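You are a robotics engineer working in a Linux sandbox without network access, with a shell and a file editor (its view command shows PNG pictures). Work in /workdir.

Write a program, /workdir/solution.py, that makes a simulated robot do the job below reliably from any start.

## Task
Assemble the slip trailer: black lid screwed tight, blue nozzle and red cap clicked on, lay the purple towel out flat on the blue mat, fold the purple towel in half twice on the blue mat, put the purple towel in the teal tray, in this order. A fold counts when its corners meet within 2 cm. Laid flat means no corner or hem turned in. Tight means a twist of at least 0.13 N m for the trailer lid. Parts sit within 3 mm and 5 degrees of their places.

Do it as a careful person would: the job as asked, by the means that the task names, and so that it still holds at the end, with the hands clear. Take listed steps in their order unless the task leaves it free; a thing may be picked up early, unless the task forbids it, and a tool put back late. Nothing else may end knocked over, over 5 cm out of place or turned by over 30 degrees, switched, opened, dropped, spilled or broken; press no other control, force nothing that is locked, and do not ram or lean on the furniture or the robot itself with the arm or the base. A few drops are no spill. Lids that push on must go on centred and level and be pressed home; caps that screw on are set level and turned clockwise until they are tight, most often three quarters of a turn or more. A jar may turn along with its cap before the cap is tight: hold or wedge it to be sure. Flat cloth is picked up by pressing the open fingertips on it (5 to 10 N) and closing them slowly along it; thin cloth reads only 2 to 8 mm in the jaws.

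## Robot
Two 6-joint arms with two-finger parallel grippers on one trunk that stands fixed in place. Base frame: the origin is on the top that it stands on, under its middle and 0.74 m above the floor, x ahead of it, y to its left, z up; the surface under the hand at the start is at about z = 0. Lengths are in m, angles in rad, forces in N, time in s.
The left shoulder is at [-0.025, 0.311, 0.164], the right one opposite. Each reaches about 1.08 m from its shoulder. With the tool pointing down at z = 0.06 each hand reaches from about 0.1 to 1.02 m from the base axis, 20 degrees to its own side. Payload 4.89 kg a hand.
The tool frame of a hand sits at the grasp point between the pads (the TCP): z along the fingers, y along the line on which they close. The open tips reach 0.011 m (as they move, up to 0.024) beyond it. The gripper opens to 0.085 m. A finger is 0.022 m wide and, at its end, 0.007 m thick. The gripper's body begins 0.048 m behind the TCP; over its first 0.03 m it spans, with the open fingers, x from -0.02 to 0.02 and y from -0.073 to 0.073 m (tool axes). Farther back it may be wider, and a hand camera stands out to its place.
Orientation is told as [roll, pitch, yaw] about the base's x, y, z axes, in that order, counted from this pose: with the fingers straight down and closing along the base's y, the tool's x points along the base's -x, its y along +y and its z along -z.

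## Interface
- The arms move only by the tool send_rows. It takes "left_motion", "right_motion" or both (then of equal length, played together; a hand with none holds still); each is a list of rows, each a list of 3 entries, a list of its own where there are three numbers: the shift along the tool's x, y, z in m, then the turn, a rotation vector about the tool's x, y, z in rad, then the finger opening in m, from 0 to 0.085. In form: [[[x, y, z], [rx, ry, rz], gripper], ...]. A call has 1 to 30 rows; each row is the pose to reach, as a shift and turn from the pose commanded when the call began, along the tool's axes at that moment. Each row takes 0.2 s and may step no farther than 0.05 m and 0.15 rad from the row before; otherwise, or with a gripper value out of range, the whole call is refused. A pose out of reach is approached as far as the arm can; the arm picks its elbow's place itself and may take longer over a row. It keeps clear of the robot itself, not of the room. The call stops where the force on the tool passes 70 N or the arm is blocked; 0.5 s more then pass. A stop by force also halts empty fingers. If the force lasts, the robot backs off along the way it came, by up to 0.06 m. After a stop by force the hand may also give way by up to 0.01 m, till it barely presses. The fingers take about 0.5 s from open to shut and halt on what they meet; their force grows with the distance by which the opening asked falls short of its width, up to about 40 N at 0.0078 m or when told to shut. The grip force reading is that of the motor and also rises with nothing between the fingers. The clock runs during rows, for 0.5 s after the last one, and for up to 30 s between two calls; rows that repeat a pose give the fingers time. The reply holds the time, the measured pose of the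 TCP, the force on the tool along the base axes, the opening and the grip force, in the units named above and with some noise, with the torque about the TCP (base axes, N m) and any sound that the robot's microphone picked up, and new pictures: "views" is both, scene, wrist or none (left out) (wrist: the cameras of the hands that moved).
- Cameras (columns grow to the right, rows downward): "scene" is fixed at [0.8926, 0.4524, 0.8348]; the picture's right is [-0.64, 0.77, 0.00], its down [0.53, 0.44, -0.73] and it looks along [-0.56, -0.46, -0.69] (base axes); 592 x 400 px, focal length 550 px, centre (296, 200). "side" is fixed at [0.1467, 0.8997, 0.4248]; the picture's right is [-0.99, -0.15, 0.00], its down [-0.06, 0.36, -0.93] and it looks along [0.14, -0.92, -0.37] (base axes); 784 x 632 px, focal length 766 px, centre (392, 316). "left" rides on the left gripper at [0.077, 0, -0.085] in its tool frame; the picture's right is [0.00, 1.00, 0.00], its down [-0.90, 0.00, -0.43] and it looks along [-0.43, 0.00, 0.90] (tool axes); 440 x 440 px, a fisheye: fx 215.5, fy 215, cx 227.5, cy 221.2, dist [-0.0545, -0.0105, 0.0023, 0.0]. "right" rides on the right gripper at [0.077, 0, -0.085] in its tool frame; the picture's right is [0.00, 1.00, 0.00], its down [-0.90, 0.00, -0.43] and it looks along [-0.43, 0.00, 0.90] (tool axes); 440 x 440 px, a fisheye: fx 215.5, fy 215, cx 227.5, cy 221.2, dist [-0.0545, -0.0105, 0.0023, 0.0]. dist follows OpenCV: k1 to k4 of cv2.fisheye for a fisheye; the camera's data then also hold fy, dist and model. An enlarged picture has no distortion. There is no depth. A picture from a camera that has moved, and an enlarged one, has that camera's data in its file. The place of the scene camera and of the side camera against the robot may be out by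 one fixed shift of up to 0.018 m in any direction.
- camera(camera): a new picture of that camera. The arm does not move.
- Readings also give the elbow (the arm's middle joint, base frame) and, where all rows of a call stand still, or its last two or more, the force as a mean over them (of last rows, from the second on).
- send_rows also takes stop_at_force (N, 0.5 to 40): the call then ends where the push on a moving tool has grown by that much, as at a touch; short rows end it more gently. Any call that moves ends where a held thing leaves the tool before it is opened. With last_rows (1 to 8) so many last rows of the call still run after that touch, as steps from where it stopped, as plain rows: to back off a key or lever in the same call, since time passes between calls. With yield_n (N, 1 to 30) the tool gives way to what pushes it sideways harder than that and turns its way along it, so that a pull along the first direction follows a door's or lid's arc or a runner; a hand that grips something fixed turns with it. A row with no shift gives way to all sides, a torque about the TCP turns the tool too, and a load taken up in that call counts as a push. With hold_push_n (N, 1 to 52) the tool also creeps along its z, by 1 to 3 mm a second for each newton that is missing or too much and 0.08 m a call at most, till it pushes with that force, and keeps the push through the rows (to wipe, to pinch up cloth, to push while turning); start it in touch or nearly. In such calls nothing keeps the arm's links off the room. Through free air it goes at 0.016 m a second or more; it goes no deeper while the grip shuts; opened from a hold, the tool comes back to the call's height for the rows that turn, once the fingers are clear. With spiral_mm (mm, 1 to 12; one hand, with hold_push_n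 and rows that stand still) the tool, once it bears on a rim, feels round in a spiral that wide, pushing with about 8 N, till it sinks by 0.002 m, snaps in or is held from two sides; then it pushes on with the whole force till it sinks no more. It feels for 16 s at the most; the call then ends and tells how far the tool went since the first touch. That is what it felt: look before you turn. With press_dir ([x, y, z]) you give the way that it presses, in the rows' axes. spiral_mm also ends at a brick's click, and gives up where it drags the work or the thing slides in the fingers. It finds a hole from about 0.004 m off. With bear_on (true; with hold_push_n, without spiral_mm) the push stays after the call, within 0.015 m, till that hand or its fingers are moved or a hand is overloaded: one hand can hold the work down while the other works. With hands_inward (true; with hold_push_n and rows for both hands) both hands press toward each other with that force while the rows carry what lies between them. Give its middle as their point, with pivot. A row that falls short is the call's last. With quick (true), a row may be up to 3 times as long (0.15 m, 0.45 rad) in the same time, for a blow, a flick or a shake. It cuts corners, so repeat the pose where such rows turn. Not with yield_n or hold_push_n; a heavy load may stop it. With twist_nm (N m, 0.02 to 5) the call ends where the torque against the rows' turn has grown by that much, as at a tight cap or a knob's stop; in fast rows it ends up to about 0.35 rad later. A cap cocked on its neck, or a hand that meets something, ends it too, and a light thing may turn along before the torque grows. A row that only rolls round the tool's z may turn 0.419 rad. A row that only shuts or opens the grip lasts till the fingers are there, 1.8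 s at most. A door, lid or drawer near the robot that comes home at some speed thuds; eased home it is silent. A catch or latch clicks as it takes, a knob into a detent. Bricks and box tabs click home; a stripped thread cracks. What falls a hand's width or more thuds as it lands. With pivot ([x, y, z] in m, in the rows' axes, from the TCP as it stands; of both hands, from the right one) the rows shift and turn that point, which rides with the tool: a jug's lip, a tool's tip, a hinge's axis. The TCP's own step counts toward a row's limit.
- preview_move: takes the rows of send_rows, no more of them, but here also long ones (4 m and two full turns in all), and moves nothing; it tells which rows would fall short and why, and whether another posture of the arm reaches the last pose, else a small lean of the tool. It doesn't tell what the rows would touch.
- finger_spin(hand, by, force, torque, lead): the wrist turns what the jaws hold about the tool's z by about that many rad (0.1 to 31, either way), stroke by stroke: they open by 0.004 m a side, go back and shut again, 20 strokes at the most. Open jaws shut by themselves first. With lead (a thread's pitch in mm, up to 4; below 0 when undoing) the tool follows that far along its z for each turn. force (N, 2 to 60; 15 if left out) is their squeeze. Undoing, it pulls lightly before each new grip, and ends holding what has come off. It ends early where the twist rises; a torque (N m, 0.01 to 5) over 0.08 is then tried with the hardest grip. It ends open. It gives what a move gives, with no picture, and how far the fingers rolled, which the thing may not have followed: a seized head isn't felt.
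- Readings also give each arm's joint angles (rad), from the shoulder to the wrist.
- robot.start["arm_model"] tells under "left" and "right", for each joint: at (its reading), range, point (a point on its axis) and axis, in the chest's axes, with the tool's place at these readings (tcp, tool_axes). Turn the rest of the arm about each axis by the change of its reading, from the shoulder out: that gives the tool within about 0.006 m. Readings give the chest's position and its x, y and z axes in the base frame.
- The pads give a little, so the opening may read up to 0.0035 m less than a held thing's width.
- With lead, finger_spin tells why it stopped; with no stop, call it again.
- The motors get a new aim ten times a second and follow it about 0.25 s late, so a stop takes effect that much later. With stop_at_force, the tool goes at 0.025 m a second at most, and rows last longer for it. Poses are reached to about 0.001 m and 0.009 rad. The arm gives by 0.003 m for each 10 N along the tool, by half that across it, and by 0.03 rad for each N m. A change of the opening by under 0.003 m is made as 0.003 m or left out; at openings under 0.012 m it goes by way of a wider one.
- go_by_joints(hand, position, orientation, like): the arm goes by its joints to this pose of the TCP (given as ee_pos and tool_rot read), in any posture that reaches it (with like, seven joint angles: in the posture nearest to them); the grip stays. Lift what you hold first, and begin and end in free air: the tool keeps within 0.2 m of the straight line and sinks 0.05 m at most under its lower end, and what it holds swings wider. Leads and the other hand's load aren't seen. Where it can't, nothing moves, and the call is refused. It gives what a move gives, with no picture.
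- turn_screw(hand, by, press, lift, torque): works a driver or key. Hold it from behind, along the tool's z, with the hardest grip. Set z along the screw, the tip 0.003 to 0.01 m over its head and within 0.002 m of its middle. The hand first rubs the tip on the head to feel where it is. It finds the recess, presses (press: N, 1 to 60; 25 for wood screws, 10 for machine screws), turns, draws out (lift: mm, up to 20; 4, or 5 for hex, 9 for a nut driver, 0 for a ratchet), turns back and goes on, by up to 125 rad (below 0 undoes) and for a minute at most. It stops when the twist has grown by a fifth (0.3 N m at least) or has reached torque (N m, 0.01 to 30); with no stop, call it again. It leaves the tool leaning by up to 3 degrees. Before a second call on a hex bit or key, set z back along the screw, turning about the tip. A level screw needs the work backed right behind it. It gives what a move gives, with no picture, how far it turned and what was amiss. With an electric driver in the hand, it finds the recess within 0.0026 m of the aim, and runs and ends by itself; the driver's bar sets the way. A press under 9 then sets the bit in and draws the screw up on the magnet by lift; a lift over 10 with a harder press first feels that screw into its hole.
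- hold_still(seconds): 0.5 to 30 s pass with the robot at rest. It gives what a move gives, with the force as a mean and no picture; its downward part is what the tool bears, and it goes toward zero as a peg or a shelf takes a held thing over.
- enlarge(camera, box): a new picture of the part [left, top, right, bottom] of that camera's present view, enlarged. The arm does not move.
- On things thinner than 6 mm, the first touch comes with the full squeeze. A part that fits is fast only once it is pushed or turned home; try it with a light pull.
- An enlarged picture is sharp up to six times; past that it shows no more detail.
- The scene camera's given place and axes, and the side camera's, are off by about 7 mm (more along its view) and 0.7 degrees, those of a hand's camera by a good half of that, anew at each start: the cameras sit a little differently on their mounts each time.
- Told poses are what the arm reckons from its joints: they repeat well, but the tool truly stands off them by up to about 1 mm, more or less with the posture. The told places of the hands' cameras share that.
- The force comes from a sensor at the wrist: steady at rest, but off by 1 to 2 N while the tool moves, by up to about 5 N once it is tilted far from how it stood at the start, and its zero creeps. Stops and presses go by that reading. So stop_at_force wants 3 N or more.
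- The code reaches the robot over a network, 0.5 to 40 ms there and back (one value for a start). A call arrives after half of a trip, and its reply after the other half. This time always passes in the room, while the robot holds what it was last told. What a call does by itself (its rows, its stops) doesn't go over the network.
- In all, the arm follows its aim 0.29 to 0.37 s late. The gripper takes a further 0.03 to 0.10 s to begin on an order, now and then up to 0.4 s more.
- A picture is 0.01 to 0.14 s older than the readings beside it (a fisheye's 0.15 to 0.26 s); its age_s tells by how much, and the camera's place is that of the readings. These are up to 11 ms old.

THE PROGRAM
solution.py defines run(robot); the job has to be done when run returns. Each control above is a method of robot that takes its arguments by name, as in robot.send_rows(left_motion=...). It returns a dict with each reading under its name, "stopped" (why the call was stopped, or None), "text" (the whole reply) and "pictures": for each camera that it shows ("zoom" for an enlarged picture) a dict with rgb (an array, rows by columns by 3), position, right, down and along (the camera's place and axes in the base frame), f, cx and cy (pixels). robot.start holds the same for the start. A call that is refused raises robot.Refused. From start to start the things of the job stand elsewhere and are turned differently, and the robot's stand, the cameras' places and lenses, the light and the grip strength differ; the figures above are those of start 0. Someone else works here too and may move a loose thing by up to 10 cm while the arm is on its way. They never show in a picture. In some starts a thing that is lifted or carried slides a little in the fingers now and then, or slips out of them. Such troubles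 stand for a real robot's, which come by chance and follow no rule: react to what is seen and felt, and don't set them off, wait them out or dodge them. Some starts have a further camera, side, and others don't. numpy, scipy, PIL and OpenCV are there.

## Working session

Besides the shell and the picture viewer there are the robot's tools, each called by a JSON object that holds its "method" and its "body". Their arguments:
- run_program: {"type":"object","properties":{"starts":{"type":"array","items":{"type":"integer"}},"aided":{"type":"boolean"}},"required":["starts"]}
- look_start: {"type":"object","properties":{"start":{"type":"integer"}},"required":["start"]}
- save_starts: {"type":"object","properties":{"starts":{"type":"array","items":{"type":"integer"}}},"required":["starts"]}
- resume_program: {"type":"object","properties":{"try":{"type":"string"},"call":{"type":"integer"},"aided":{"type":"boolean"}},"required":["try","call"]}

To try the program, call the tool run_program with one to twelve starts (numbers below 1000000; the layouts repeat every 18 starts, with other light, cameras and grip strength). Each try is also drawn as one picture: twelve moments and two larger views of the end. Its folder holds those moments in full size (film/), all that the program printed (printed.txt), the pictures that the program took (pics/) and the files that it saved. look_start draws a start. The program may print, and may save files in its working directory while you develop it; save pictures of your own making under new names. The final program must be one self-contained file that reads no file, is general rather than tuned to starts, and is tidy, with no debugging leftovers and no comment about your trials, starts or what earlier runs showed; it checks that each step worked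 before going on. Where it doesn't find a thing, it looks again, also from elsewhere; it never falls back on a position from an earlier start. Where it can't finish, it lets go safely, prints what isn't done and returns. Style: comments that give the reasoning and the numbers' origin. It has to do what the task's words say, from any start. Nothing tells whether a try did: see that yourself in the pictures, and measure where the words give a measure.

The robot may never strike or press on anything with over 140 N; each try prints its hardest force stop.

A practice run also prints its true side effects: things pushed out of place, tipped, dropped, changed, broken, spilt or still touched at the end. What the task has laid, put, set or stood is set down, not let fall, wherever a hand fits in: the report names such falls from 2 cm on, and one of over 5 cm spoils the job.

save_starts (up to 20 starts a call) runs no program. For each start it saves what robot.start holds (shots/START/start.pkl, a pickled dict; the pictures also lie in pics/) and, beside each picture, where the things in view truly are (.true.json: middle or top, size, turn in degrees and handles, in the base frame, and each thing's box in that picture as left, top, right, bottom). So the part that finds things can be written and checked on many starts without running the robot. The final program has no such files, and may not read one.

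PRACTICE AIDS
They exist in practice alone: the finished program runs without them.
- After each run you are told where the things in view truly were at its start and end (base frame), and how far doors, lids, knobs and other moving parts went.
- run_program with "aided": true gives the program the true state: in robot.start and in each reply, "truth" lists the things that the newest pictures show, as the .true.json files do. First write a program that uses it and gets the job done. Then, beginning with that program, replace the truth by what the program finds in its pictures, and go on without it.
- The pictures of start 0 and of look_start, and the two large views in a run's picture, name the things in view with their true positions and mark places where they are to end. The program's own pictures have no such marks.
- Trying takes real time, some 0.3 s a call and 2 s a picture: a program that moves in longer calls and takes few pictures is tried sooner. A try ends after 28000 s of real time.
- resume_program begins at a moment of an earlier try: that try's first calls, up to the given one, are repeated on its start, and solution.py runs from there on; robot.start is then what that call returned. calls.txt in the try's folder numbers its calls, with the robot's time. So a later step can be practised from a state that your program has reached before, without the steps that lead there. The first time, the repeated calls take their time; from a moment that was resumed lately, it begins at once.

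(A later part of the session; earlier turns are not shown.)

{"method": "run_program", "body": {"starts": [158,160,161,162,163,164,165,166,167,169,171,172], "aided": true}}

```text
start 158: the program ran to its end; ended at 776 s after 377 calls; force stops 0; side effects: none; picture: runs/084_start158/film.png
truly, at the start (base frame, m): slip trailer bottle middle [0.384, -0.231, 0.042], turned -91.0 degrees; trailer lid middle [0.245, -0.283, 0.013], turned -71.0 degrees; trailer nozzle middle [0.182, -0.213, 0.007], turned -64.0 degrees; nozzle cap middle [0.114, -0.266, 0.008], turned 71.0 degrees; purple towel middle [0.25, 0.122, 0.021], its own corners [[0.169, 0.104, 0.003], [0.273, 0.198, 0.004], [0.382, 0.105, 0.003], [0.189, 0.024, 0.003]], 29% lying open; blue mat top [0.37, 0.075, 0.0], turned -90.0 degrees; teal tray top [0.409, -0.452, 0.004], turned -94.0 degrees; teal tray middle [0.409, -0.452, 0.02], turned -4.0 degrees; round sponge middle [0.82, -0.51, 0.134]; clay pat middle [0.81, -0.4, 0.134], turned -81.0 degrees; clay pat middle [0.81, -0.325, 0.134], turned -79.0 degrees
truly, at the end (base frame, m): slip trailer bottle middle [0.384, -0.231, 0.042], turned -91.0 degrees; trailer lid middle [0.245, -0.283, 0.013], turned -71.0 degrees; trailer nozzle middle [0.182, -0.213, 0.007], turned -64.0 degrees; nozzle cap middle [0.114, -0.266, 0.008], turned 71.0 degrees; purple towel middle [0.41, 0.009, 0.013], its own corners [[0.461, 0.115, 0.003], [0.48, 0.078, 0.003], [0.437, 0.114, 0.017], [0.476, 0.116, 0.013]], 28% lying open; blue mat top [0.37, 0.075, 0.0], turned -90.0 degrees; teal tray top [0.409, -0.452, 0.004], turned -94.0 degrees; teal tray middle [0.409, -0.452, 0.02], turned -4.0 degrees; folded orange t-shirt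 middle [0.301, 0.5, 0.031], turned -89.0 degrees; folded orange t-shirt middle [0.3, 0.492, 0.01], turned -91.0 degrees; orange t-shirt middle [0.605, 0.525, 0.036], its own corners (two of the hem, then the upper outer ends) [[0.535, 0.523, 0.006], [0.597, 0.524, 0.006], [0.635, 0.429, 0.005], [0.548, 0.605, 0.009]], the middle of its top edge [0.69, 0.527, 0.007], 19% lying open; shirt basket middle [0.6, 0.52, 0.03], turned -90.0 degrees; round sponge middle [0.82, -0.51, 0.134]; clay pat middle [0.81, -0.4, 0.134], turned -81.0 degrees; clay pat middle [0.81, -0.325, 0.134], turned -79.0 degrees
truly, parts that move: clay scale tare button slides from 0 (shut) to 2 (open) mm: -0 at the start, -0 to -0 on the way, -0 at the end
Mishap: forced f2.
Mishap: a move ended early (stopped in row 5 (left hand): the held thing left the tool; the commanded pose is now the measured one).
Mishap: a move ended early (stopped in row 7 (left hand): the held thing left the tool; the commanded pose is now the measured one).
Mishap: the corners of the second fold do not meet.
Not done (the corners of the second fold do not meet): lay the towel out, fold it twice and put it in the tray

start 160: the program ran to its end; ended at 545 s after 261 calls; force stops 0; side effects: none; picture: runs/084_start160/film.png
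truly, at the start (base frame, m): slip trailer bottle middle [0.53, -0.168, 0.042], turned 169.0 degrees; trailer lid middle [0.407, -0.199, 0.013], turned 145.0 degrees; trailer nozzle middle [0.257, -0.175, 0.007], turned -163.0 degrees; nozzle cap middle [0.475, -0.21, 0.008], turned -83.0 degrees; purple towel middle [0.3, 0.172, 0.021], its own corners [[0.219, 0.154, 0.003], [0.323, 0.248, 0.004], [0.432, 0.155, 0.003], [0.239, 0.075, 0.003]], 29% lying open; blue mat top [0.42, 0.125, 0.0], turned -90.0 degrees; teal tray top [0.33, -0.395, 0.004], turned -94.0 degrees; teal tray middle [0.33, -0.395, 0.02], turned -4.0 degrees; round sponge middle [0.87, -0.46, 0.134]; clay pat middle [0.86, -0.35, 0.134], turned -81.0 degrees
truly, at the end (base frame, m): slip trailer bottle middle [0.53, -0.168, 0.042], turned 169.0 degrees; trailer lid middle [0.407, -0.199, 0.013], turned 145.0 degrees; trailer nozzle middle [0.257, -0.175, 0.007], turned -163.0 degrees; nozzle cap middle [0.475, -0.21, 0.008], turned -83.0 degrees; purple towel middle [0.307, -0.384, 0.016], its own corners [[0.398, -0.458, 0.012], [0.397, -0.45, 0.007], [0.401, -0.444, 0.025], [0.393, -0.463, 0.015]], 28% lying open; blue mat top [0.42, 0.125, 0.0], turned -90.0 degrees; teal tray top [0.33, -0.395, 0.004], turned -94.0 degrees; folded orange t-shirt middle [0.351, 0.55, 0.031], turned -89.0 degrees; folded orange t-shirt middle [0.35, 0.542, 0.01], turned -91.0 degrees; teal tray middle [0.33, -0.395, 0.02], turned -4.0 degrees; orange t-shirt middle [0.655, 0.575, 0.036], its own corners (two of the hem, then the upper outer ends) [[0.585, 0.573, 0.006], [0.646, 0.574, 0.006], [0.685, 0.479, 0.005], [0.598, 0.656, 0.009]], the middle of its top edge [0.74, 0.577, 0.007], 19% lying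 open; shirt basket middle [0.65, 0.57, 0.03], turned -90.0 degrees
truly, parts that move: clay scale tare button slides from 0 (shut) to 2 (open) mm: -0 at the start, -0 to -0 on the way, -0 at the end
Mishap: forced hung.
Done.

start 161: the program ran to its end; ended at 574 s after 308 calls; force stops 0; side effects: none; picture: runs/084_start161/film.png
truly, at the start (base frame, m): slip trailer bottle middle [0.583, -0.319, 0.042], turned 60.0 degrees; trailer lid middle [0.441, -0.272, 0.013], turned 137.0 degrees; trailer nozzle middle [0.352, -0.261, 0.007], turned 149.0 degrees; nozzle cap middle [0.321, -0.329, 0.008], turned -3.0 degrees; purple towel middle [0.3, 0.072, 0.021], its own corners [[0.219, 0.054, 0.003], [0.323, 0.148, 0.004], [0.432, 0.055, 0.003], [0.239, -0.026, 0.003]], 29% lying open; blue mat top [0.42, 0.025, 0.0], turned -90.0 degrees; teal tray top [0.369, -0.48, 0.004], turned -86.0 degrees; teal tray middle [0.369, -0.48, 0.02], turned 4.0 degrees
truly, at the end (base frame, m): slip trailer bottle middle [0.583, -0.319, 0.042], turned 60.0 degrees; trailer lid middle [0.441, -0.272, 0.013], turned 137.0 degrees; trailer nozzle middle [0.352, -0.261, 0.007], turned 149.0 degrees; nozzle cap middle [0.321, -0.329, 0.008], turned -3.0 degrees; purple towel middle [0.341, -0.478, 0.016], its own corners [[0.435, -0.537, 0.012], [0.445, -0.525, 0.007], [0.441, -0.527, 0.024], [0.438, -0.544, 0.018]], 27% lying open; blue mat top [0.42, 0.025, 0.0], turned -90.0 degrees; teal tray top [0.369, -0.48, 0.004], turned -86.0 degrees; teal tray middle [0.369, -0.48, 0.02], turned 4.0 degrees; folded orange t-shirt middle [0.351, 0.45, 0.031], turned -89.0 degrees; folded orange t-shirt middle [0.35, 0.442, 0.01], turned -91.0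 degrees; orange t-shirt middle [0.655, 0.475, 0.036], its own corners (two of the hem, then the upper outer ends) [[0.585, 0.473, 0.006], [0.647, 0.474, 0.006], [0.685, 0.379, 0.005], [0.598, 0.555, 0.009]], the middle of its top edge [0.74, 0.477, 0.007], 19% lying open; shirt basket middle [0.65, 0.47, 0.03], turned -90.0 degrees
truly, parts that move: clay scale tare button slides from 0 (shut) to 2 (open) mm: -0 at the start, -0 to -0 on the way, -0 at the end
Mishap: forced f2.
Done.

start 162: the program ran to its end; ended at 498 s after 255 calls; force stops 0; side effects: none; picture: runs/084_start162/film.png
truly, at the start (base frame, m): slip trailer bottle middle [0.543, -0.162, 0.042], turned 14.0 degrees; trailer lid middle [0.409, -0.198, 0.013], turned -108.0 degrees; trailer nozzle middle [0.233, -0.135, 0.007], turned -75.0 degrees; nozzle cap middle [0.278, -0.233, 0.008], turned 59.0 degrees; purple towel middle [0.3, 0.172, 0.021], its own corners [[0.219, 0.154, 0.003], [0.323, 0.248, 0.004], [0.432, 0.155, 0.003], [0.239, 0.075, 0.003]], 29% lying open; blue mat top [0.42, 0.125, 0.0], turned -90.0 degrees; teal tray top [0.489, -0.382, 0.004], turned -85.0 degrees; teal tray middle [0.489, -0.382, 0.02], turned 5.0 degrees; clay pat middle [0.86, -0.2, 0.134], turned -79.0 degrees; clay pat middle [0.86, -0.275, 0.134], turned -79.0 degrees
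truly, at the end (base frame, m): slip trailer bottle middle [0.543, -0.162, 0.042], turned 14.0 degrees; trailer lid middle [0.409, -0.198, 0.013], turned -108.0 degrees; trailer nozzle middle [0.233, -0.135, 0.007], turned -75.0 degrees; nozzle cap middle [0.278, -0.233, 0.008], turned 59.0 degrees; purple towel middle [0.458, -0.382, 0.016], its own corners [[0.558, -0.423, 0.024], [0.559, -0.44, 0.023], [0.557, -0.44, 0.015], [0.56, -0.428, 0.007]], 28% lying open; blue mat top [0.42, 0.125, 0.0], turned -90.0 degrees; teal tray top [0.489, -0.382, 0.004], turned -85.0 degrees; folded orange t-shirt middle [0.351, 0.55, 0.031], turned -89.0 degrees; folded orange t-shirt middle [0.35, 0.542, 0.01], turned -91.0 degrees; teal tray middle [0.489, -0.382, 0.02], turned 5.0 degrees; orange t-shirt middle [0.655, 0.575, 0.036], its own corners (two of the hem, then the upper outer ends) [[0.585, 0.573, 0.006], [0.646, 0.574, 0.006], [0.685, 0.479, 0.005], [0.598, 0.656, 0.009]], the middle of its top edge [0.74, 0.577, 0.007], 19% lying open; shirt basket middle [0.65, 0.57, 0.03], turned -90.0 degrees
truly, parts that move: clay scale tare button slides from 0 (shut) to 2 (open) mm: -0 at the start, -0 to -0 on the way, -0 at the end
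Mishap: forced f1.
Done.

start 163: the program ran to its end; ended at 904 s after 412 calls; force stops 0; side effects: none; picture: runs/084_start163/film.png
truly, at the start (base frame, m): slip trailer bottle middle [0.511, -0.189, 0.042], turned -31.0 degrees; trailer lid middle [0.213, -0.176, 0.013], turned -91.0 degrees; trailer nozzle middle [0.337, -0.223, 0.007], turned -31.0 degrees; nozzle cap middle [0.248, -0.225, 0.008], turned 94.0 degrees; purple towel middle [0.25, 0.172, 0.021], its own corners [[0.169, 0.154, 0.003], [0.273, 0.248, 0.004], [0.382, 0.155, 0.003], [0.189, 0.074, 0.003]], 29% lying open; blue mat top [0.37, 0.125, 0.0], turned -90.0 degrees; teal tray top [0.42, -0.414, 0.004], turned -75.0 degrees; teal tray middle [0.42, -0.414, 0.02], turned 15.0 degrees
truly, at the end (base frame, m): slip trailer bottle middle [0.511, -0.189, 0.042], turned -31.0 degrees; trailer lid middle [0.213, -0.176, 0.013], turned -91.0 degrees; trailer nozzle middle [0.337, -0.223, 0.007], turned -31.0 degrees; nozzle cap middle [0.248, -0.225, 0.008], turned 94.0 degrees; purple towel middle [0.393, -0.419, 0.016], its own corners [[0.5, -0.457, 0.012], [0.498, -0.453, 0.007], [0.499, -0.443, 0.027], [0.502, -0.461, 0.016]], 28% lying open; blue mat top [0.37, 0.125, 0.0], turned -90.0 degrees; teal tray top [0.42, -0.414, 0.004], turned -75.0 degrees; folded orange t-shirt middle [0.301, 0.55, 0.031], turned -89.0 degrees; teal tray middle [0.42, -0.414, 0.02], turned 15.0 degrees; folded orange t-shirt middle [0.3, 0.542, 0.01], turned -91.0 degrees; orange t-shirt middle [0.605, 0.575, 0.036], its own corners (two of the hem, then the upper outer ends) [[0.535, 0.573, 0.006], [0.597, 0.574, 0.006], [0.635, 0.479, 0.005], [0.548, 0.655, 0.009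]], the middle of its top edge [0.69, 0.577, 0.007], 19% lying open; shirt basket middle [0.6, 0.57, 0.03], turned -90.0 degrees; round sponge middle [0.82, -0.46, 0.134]; clay pat middle [0.81, -0.35, 0.134], turned -81.0 degrees
truly, parts that move: clay scale tare button slides from 0 (shut) to 2 (open) mm: -0 at the start, -0 to -0 on the way, -0 at the end
Mishap: forced hung.
Mishap: no corner of the towel was found.
Done.

start 164: the program ran to its end; ended at 882 s after 416 calls; force stops 0; side effects: none; picture: runs/084_start164/film.png
truly, at the start (base frame, m): slip trailer bottle middle [0.579, -0.176, 0.042], turned -90.0 degrees; trailer lid middle [0.358, -0.207, 0.013], turned -66.0 degrees; trailer nozzle middle [0.222, -0.265, 0.007], turned 170.0 degrees; nozzle cap middle [0.487, -0.168, 0.008], turned 136.0 degrees; purple towel middle [0.3, 0.172, 0.021], its own corners [[0.219, 0.154, 0.003], [0.323, 0.248, 0.004], [0.432, 0.155, 0.003], [0.239, 0.074, 0.003]], 29% lying open; blue mat top [0.42, 0.125, 0.0], turned -90.0 degrees; teal tray top [0.451, -0.405, 0.004], turned -76.0 degrees; teal tray middle [0.451, -0.405, 0.02], turned 14.0 degrees
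truly, at the end (base frame, m): slip trailer bottle middle [0.579, -0.176, 0.042], turned -90.0 degrees; trailer lid middle [0.358, -0.207, 0.013], turned -66.0 degrees; trailer nozzle middle [0.222, -0.265, 0.007], turned 170.0 degrees; nozzle cap middle [0.487, -0.168, 0.008], turned 136.0 degrees; purple towel middle [0.424, -0.405, 0.016], its own corners [[0.54, -0.447, 0.014], [0.539, -0.429, 0.026], [0.528, -0.424, 0.007], [0.531, -0.427, 0.012]], 29% lying open; blue mat top [0.42, 0.125, 0.0], turned -90.0 degrees; teal tray top [0.451, -0.405, 0.004], turned -76.0 degrees; folded orange t-shirt middle [0.351, 0.55, 0.031], turned -89.0 degrees; teal tray middle [0.451, -0.405, 0.02], turned 14.0 degrees; folded orange t-shirt middle [0.35, 0.542, 0.01], turned -91.0 degrees; orange t-shirt middle [0.655, 0.575, 0.036], its own corners (two of the hem, then the upper outer ends) [[0.585, 0.573, 0.006], [0.647, 0.574, 0.006], [0.685, 0.479, 0.005], [0.598, 0.655, 0.009]], the middle of its top edge [0.74, 0.577, 0.007], 19% lying open; shirt basket middle [0.65, 0.57, 0.03], turned -90.0 degrees
truly, parts that move: clay scale tare button slides from 0 (shut) to 2 (open) mm: -0 at the start, -0 to -0 on the way, -0 at the end
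Mishap: forced hung.
Mishap: a move ended early (stopped in row 15 (right hand): the held thing left the tool; the commanded pose is now the measured one).
Done.

start 165: the program ran to its end; ended at 502 s after 253 calls; force stops 0; side effects: none; picture: runs/084_start165/film.png
truly, at the start (base frame, m): slip trailer bottle middle [0.501, -0.186, 0.042], turned -41.0 degrees; trailer lid middle [0.402, -0.205, 0.013], turned 78.0 degrees; trailer nozzle middle [0.348, -0.168, 0.007], turned 51.0 degrees; nozzle cap middle [0.301, -0.201, 0.008], turned -13.0 degrees; purple towel middle [0.3, 0.172, 0.021], its own corners [[0.219, 0.154, 0.003], [0.323, 0.248, 0.004], [0.432, 0.155, 0.003], [0.239, 0.074, 0.003]], 29% lying open; blue mat top [0.42, 0.125, 0.0], turned -90.0 degrees; teal tray top [0.417, -0.397, 0.004], turned -77.0 degrees; teal tray middle [0.417, -0.397, 0.02], turned 13.0 degrees
truly, at the end (base frame, m): slip trailer bottle middle [0.501, -0.186, 0.042], turned -41.0 degrees; trailer lid middle [0.402, -0.205, 0.013], turned 78.0 degrees; trailer nozzle middle [0.348, -0.168, 0.007], turned 51.0 degrees; nozzle cap middle [0.301, -0.201, 0.008], turned -13.0 degrees; purple towel middle [0.392, -0.401, 0.016], its own corners [[0.502, -0.429, 0.028], [0.499, -0.45, 0.019], [0.497, -0.445, 0.013], [0.496, -0.438, 0.007]], 28% lying open; blue mat top [0.42, 0.125, 0.0], turned -90.0 degrees; teal tray top [0.417, -0.397, 0.004], turned -77.0 degrees; folded orange t-shirt middle [0.351, 0.55, 0.031], turned -89.0 degrees; teal tray middle [0.417, -0.397, 0.02], turned 13.0 degrees; folded orange t-shirt middle [0.35, 0.542, 0.01], turned -91.0 degrees; orange t-shirt middle [0.655, 0.575, 0.036], its own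 corners (two of the hem, then the upper outer ends) [[0.585, 0.573, 0.006], [0.647, 0.574, 0.006], [0.685, 0.479, 0.005], [0.598, 0.655, 0.009]], the middle of its top edge [0.74, 0.577, 0.007], 19% lying open; shirt basket middle [0.65, 0.57, 0.03], turned -90.0 degrees
truly, parts that move: clay scale tare button slides from 0 (shut) to 2 (open) mm: -0 at the start, -0 to -0 on the way, -0 at the end
Mishap: forced f1.
Done.

start 166: the program ran to its end; ended at 722 s after 383 calls; force stops 0; side effects: none; picture: runs/084_start166/film.png
truly, at the start (base frame, m): slip trailer bottle middle [0.427, -0.225, 0.042], turned -122.0 degrees; trailer lid middle [0.155, -0.22, 0.013], turned -88.0 degrees; trailer nozzle middle [0.309, -0.231, 0.007], turned -28.0 degrees; nozzle cap middle [0.501, -0.227, 0.008], turned 64.0 degrees; purple towel middle [0.25, 0.122, 0.021], its own corners [[0.169, 0.104, 0.003], [0.273, 0.198, 0.004], [0.382, 0.105, 0.003], [0.189, 0.024, 0.003]], 29% lying open; blue mat top [0.37, 0.075, 0.0], turned -90.0 degrees; teal tray top [0.361, -0.448, 0.004], turned -101.0 degrees; teal tray middle [0.361, -0.448, 0.02], turned -11.0 degrees; clay pat middle [0.81, -0.25, 0.134], turned -79.0 degrees
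truly, at the end (base frame, m): slip trailer bottle middle [0.427, -0.225, 0.042], turned -122.0 degrees; trailer lid middle [0.155, -0.22, 0.013], turned -88.0 degrees; trailer nozzle middle [0.309, -0.231, 0.007], turned -28.0 degrees; nozzle cap middle [0.501, -0.227, 0.008], turned 64.0 degrees; purple towel middle [0.437, 0.068, 0.005], its own corners [[0.316, -0.135, 0.003], [0.367, 0.093, 0.011], [0.558, 0.285, 0.011], [0.587, -0.102, 0.011]], 87% lying open; blue mat top [0.37, 0.075, 0.0], turned -90.0 degrees; teal tray top [0.361, -0.448, 0.004], turned -101.0 degrees; folded orange t-shirt middle [0.301, 0.5, 0.031], turned -89.0 degrees; teal tray middle [0.361, -0.448, 0.02], turned -11.0 degrees; folded orange t-shirt middle [0.3, 0.492, 0.01], turned -91.0 degrees; orange t-shirt middle [0.605, 0.525, 0.036], its own corners (two of the hem, then the upper outer ends) [[0.535, 0.523, 0.006], [0.597, 0.524, 0.006], [0.635, 0.429, 0.005], [0.548, 0.605, 0.009]], the middle of its top edge [0.69, 0.527, 0.007], 19% lying open; shirt basket middle [0.6, 0.52, 0.03], turned -90.0 degrees; round sponge middle [0.82, -0.51, 0.134]; clay pat middle [0.81, -0.4, 0.134], turned -81.0 degrees; clay pat middle [0.81, -0.325, 0.134], turned -79.0 degrees
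truly, parts that move: clay scale tare button slides from 0 (shut) to 2 (open) mm: -0 at the start, -0 to -0 on the way, -0 at the end
Mishap: forced f2.
Mishap: a move ended early (stopped in row 4 (right hand): the held thing left the tool; the commanded pose is now the measured one).
Mishap: the towel does not lie flat.
Mishap: the towel does not lie flat.
Not done (the towel does not lie flat): lay the towel out, fold it twice and put it in the tray

start 167: the program ran to its end; ended at 491 s after 252 calls; force stops 1, the hardest at 70 N; side effects: none; picture: runs/084_start167/film.png
truly, at the start (base frame, m): slip trailer bottle middle [0.235, -0.223, 0.042], turned 10.0 degrees; trailer lid middle [0.553, -0.229, 0.013], turned -9.0 degrees; trailer nozzle middle [0.389, -0.249, 0.007], turned -22.0 degrees; nozzle cap middle [0.485, -0.272, 0.008], turned 161.0 degrees; purple towel middle [0.25, 0.122, 0.021], its own corners [[0.169, 0.104, 0.003], [0.273, 0.198, 0.004], [0.382, 0.105, 0.003], [0.189, 0.024, 0.003]], 29% lying open; blue mat top [0.37, 0.075, 0.0], turned -90.0 degrees; teal tray top [0.339, -0.437, 0.004], turned -84.0 degrees; teal tray middle [0.339, -0.437, 0.02], turned 6.0 degrees; round sponge middle [0.82, -0.51, 0.134]; clay pat middle [0.81, -0.4, 0.134], turned -81.0 degrees; clay pat middle [0.81, -0.25, 0.134], turned -79.0 degrees; clay pat middle [0.81, -0.325, 0.134], turned -79.0 degrees
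truly, at the end (base frame, m): slip trailer bottle middle [0.235, -0.223, 0.042], turned 10.0 degrees; trailer lid middle [0.553, -0.229, 0.013], turned -9.0 degrees; trailer nozzle middle [0.389, -0.249, 0.007], turned -22.0 degrees; nozzle cap middle [0.485, -0.272, 0.008], turned 161.0 degrees; purple towel middle [0.315, -0.441, 0.015], its own corners [[0.417, -0.478, 0.025], [0.421, -0.498, 0.02], [0.417, -0.496, 0.014], [0.414, -0.487, 0.007]], 28% lying open; blue mat top [0.37, 0.075, 0.0], turned -90.0 degrees; teal tray top [0.339, -0.437, 0.004], turned -84.0 degrees; folded orange t-shirt middle [0.301, 0.5, 0.031], turned -89.0 degrees; teal tray middle [0.339, -0.437, 0.02], turned 6.0 degrees; folded orange t-shirt middle [0.3, 0.492, 0.01], turned -91.0 degrees; orange t-shirt middle [0.605, 0.525, 0.036], its own corners (two of the hem, then the upper outer ends) [[0.535, 0.523, 0.006], [0.597, 0.524, 0.006], [0.635, 0.429, 0.005], [0.548, 0.605, 0.009]], the middle of its top edge [0.69, 0.527, 0.007], 19% lying open; shirt basket middle [0.6, 0.52, 0.03], turned -90.0 degrees; round sponge middle [0.82, -0.51, 0.134]; clay pat middle [0.81, -0.4, 0.134], turned -81.0 degrees; clay pat middle [0.81, -0.325, 0.134], turned -79.0 degrees
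truly, parts that move: clay scale tare button slides from 0 (shut) to 2 (open) mm: -0 at the start, -0 to -0 on the way, -0 at the end
Mishap: forced f1.
Done.

start 169: the program ran to its end; ended at 534 s after 265 calls; force stops 0; side effects: none; picture: runs/084_start169/film.png
truly, at the start (base frame, m): slip trailer bottle middle [0.562, -0.212, 0.042], turned -61.0 degrees; trailer lid middle [0.438, -0.245, 0.013], turned -55.0 degrees; trailer nozzle middle [0.335, -0.245, 0.007], turned -90.0 degrees; nozzle cap middle [0.179, -0.233, 0.008], turned -171.0 degrees; purple towel middle [0.3, 0.122, 0.021], its own corners [[0.219, 0.104, 0.003], [0.323, 0.198, 0.004], [0.432, 0.105, 0.003], [0.239, 0.024, 0.003]], 29% lying open; blue mat top [0.42, 0.075, 0.0], turned -90.0 degrees; teal tray top [0.364, -0.431, 0.004], turned -101.0 degrees; teal tray middle [0.364, -0.431, 0.02], turned -11.0 degrees
truly, at the end (base frame, m): slip trailer bottle middle [0.562, -0.212, 0.042], turned -61.0 degrees; trailer lid middle [0.438, -0.245, 0.013], turned -55.0 degrees; trailer nozzle middle [0.335, -0.245, 0.007], turned -90.0 degrees; nozzle cap middle [0.179, -0.233, 0.008], turned -171.0 degrees; purple towel middle [0.337, -0.422, 0.016], its own corners [[0.418, -0.5, 0.012], [0.419, -0.495, 0.007], [0.425, -0.491, 0.024], [0.419, -0.509, 0.017]], 27% lying open; blue mat top [0.42, 0.075, 0.0], turned -90.0 degrees; teal tray top [0.364, -0.431, 0.004], turned -101.0 degrees; folded orange t-shirt middle [0.351, 0.5, 0.031], turned -89.0 degrees; teal tray middle [0.364, -0.431, 0.02], turned -11.0 degrees; folded orange t-shirt middle [0.35, 0.492, 0.01], turned -91.0 degrees; orange t-shirt middle [0.655, 0.525, 0.036],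 its own corners (two of the hem, then the upper outer ends) [[0.585, 0.523, 0.006], [0.647, 0.524, 0.006], [0.685, 0.429, 0.005], [0.598, 0.605, 0.009]], the middle of its top edge [0.74, 0.527, 0.007], 19% lying open; shirt basket middle [0.65, 0.52, 0.03], turned -90.0 degrees
truly, parts that move: clay scale tare button slides from 0 (shut) to 2 (open) mm: -0 at the start, -0 to -0 on the way, -0 at the end
Mishap: forced hung.
Done.

start 171: the program ran to its end; ended at 1068 s after 593 calls; force stops 0; side effects: none; picture: runs/084_start171/film.png
truly, at the start (base frame, m): slip trailer bottle middle [0.577, -0.177, 0.042], turned -120.0 degrees; trailer lid middle [0.484, -0.202, 0.013], turned 88.0 degrees; trailer nozzle middle [0.269, -0.23, 0.007], turned -109.0 degrees; nozzle cap middle [0.358, -0.189, 0.008], turned 177.0 degrees; purple towel middle [0.3, 0.172, 0.021], its own corners [[0.219, 0.154, 0.003], [0.323, 0.248, 0.004], [0.432, 0.155, 0.003], [0.239, 0.074, 0.003]], 29% lying open; blue mat top [0.42, 0.125, 0.0], turned -90.0 degrees; teal tray top [0.41, -0.389, 0.004], turned -88.0 degrees; teal tray middle [0.41, -0.389, 0.02], turned 2.0 degrees; clay pat middle [0.86, -0.2, 0.134], turned -79.0 degrees; round sponge middle [0.87, -0.46, 0.134]; clay pat middle [0.86, -0.35, 0.134], turned -81.0 degrees
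truly, at the end (base frame, m): slip trailer bottle middle [0.577, -0.177, 0.042], turned -120.0 degrees; trailer lid middle [0.484, -0.202, 0.013], turned 88.0 degrees; trailer nozzle middle [0.269, -0.23, 0.007], turned -109.0 degrees; nozzle cap middle [0.358, -0.189, 0.008], turned 177.0 degrees; purple towel middle [0.391, -0.385, 0.016], its own corners [[0.488, -0.432, 0.04], [0.492, -0.449, 0.028], [0.49, -0.434, 0.022], [0.491, -0.433, 0.007]], 27% lying open; blue mat top [0.42, 0.125, 0.0], turned -90.0 degrees; teal tray top [0.41, -0.389, 0.004], turned -88.0 degrees; folded orange t-shirt middle [0.351, 0.55, 0.031], turned -89.0 degrees; teal tray middle [0.41, -0.389, 0.02], turned 2.0 degrees; folded orange t-shirt middle [0.35, 0.542, 0.01], turned -91.0 degrees; orange t-shirt middle [0.655, 0.575, 0.036], its own corners (two of the hem, then the upper outer ends) [[0.585, 0.573, 0.006], [0.647, 0.574, 0.006], [0.685, 0.479, 0.005], [0.598, 0.655, 0.009]], the middle of its top edge [0.74, 0.577, 0.007], 19% lying open; shirt basket middle [0.65, 0.57, 0.03], turned -90.0 degrees
truly, parts that move: clay scale tare button slides from 0 (shut) to 2 (open) mm: -0 at the start, -0 to -0 on the way, -0 at the end
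Mishap: forced hung.
Mishap: the towel does not lie flat.
Mishap: the towel does not lie flat.
Done.

start 172: the program ran to its end; ended at 855 s after 456 calls; force stops 0; side effects: none; picture: runs/084_start172/film.png
truly, at the start (base frame, m): slip trailer bottle middle [0.557, -0.267, 0.042], turned -80.0 degrees; trailer lid middle [0.434, -0.293, 0.013], turned -106.0 degrees; trailer nozzle middle [0.37, -0.292, 0.007], turned -89.0 degrees; nozzle cap middle [0.268, -0.334, 0.008], turned -165.0 degrees; purple towel middle [0.25, 0.072, 0.021], its own corners [[0.169, 0.054, 0.003], [0.273, 0.148, 0.004], [0.382, 0.055, 0.003], [0.189, -0.025, 0.003]], 29% lying open; blue mat top [0.37, 0.025, 0.0], turned -90.0 degrees; teal tray top [0.316, -0.5, 0.004], turned -97.0 degrees; teal tray middle [0.316, -0.5, 0.02], turned -7.0 degrees; clay pat middle [0.81, -0.45, 0.134], turned -81.0 degrees; clay pat middle [0.81, -0.375, 0.134], turned -79.0 degrees; round sponge middle [0.82, -0.56, 0.134]; clay pat middle [0.81, -0.3, 0.134], turned -79.0 degrees
truly, at the end (base frame, m): slip trailer bottle middle [0.557, -0.267, 0.042], turned -80.0 degrees; trailer lid middle [0.434, -0.293, 0.013], turned -106.0 degrees; trailer nozzle middle [0.37, -0.292, 0.007], turned -89.0 degrees; nozzle cap middle [0.268, -0.334, 0.008], turned -165.0 degrees; purple towel middle [0.299, -0.493, 0.016], its own corners [[0.395, -0.556, 0.027], [0.387, -0.572, 0.016], [0.385, -0.566, 0.012], [0.385, -0.562, 0.007]], 28% lying open; blue mat top [0.37, 0.025, 0.0], turned -90.0 degrees; teal tray top [0.316, -0.5, 0.004], turned -97.0 degrees; folded orange t-shirt middle [0.301, 0.45, 0.031], turned -89.0 degrees; teal tray middle [0.316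, -0.5, 0.02], turned -7.0 degrees; folded orange t-shirt middle [0.3, 0.442, 0.01], turned -91.0 degrees; orange t-shirt middle [0.605, 0.475, 0.036], its own corners (two of the hem, then the upper outer ends) [[0.535, 0.473, 0.006], [0.596, 0.474, 0.006], [0.635, 0.379, 0.005], [0.548, 0.556, 0.009]], the middle of its top edge [0.69, 0.477, 0.007], 19% lying open; shirt basket middle [0.6, 0.47, 0.03], turned -90.0 degrees; clay pat middle [0.81, -0.45, 0.134], turned -81.0 degrees; round sponge middle [0.82, -0.56, 0.134]; clay pat middle [0.81, -0.375, 0.134], turned -79.0 degrees
truly, parts that move: clay scale tare button slides from 0 (shut) to 2 (open) mm: -0 at the start, -0 to -0 on the way, -0 at the end
Mishap: forced hung.
Mishap: the towel does not lie flat.
Done.
```

```bash
cd /workdir && ls && wc -l fin/*.py
```

```text
__pycache__
an_cyc.py
an_f1.py
an_flat.py
an_flip.py
an_hook.py
an_redo.py
b.sh
exp
fin
fin_ctx11
fin_ctx12
fin_ctx13
fin_ctx8
fin_ctx9
last.sh
layouts.py
lg.sh
lib.py
lint.py
mkfinal.py
mont.py
off.py
pics
py
q.sh
runs
shots
sol_base1.py
solution.py
src
start0
sum.sh
topmap.py
v
   112 fin/a_geometry.py
   224 fin/b_arms.py
   191 fin/c_views.py
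   138 fin/d_shapes.py
    54 fin/dev.py
   195 fin/e_table.py
   249 fin/f_parts.py
   274 fin/g_trailer.py
   280 fin/h_cloth.py
   340 fin/i_towel.py
    63 fin/y_survey.py
  2120 total
```

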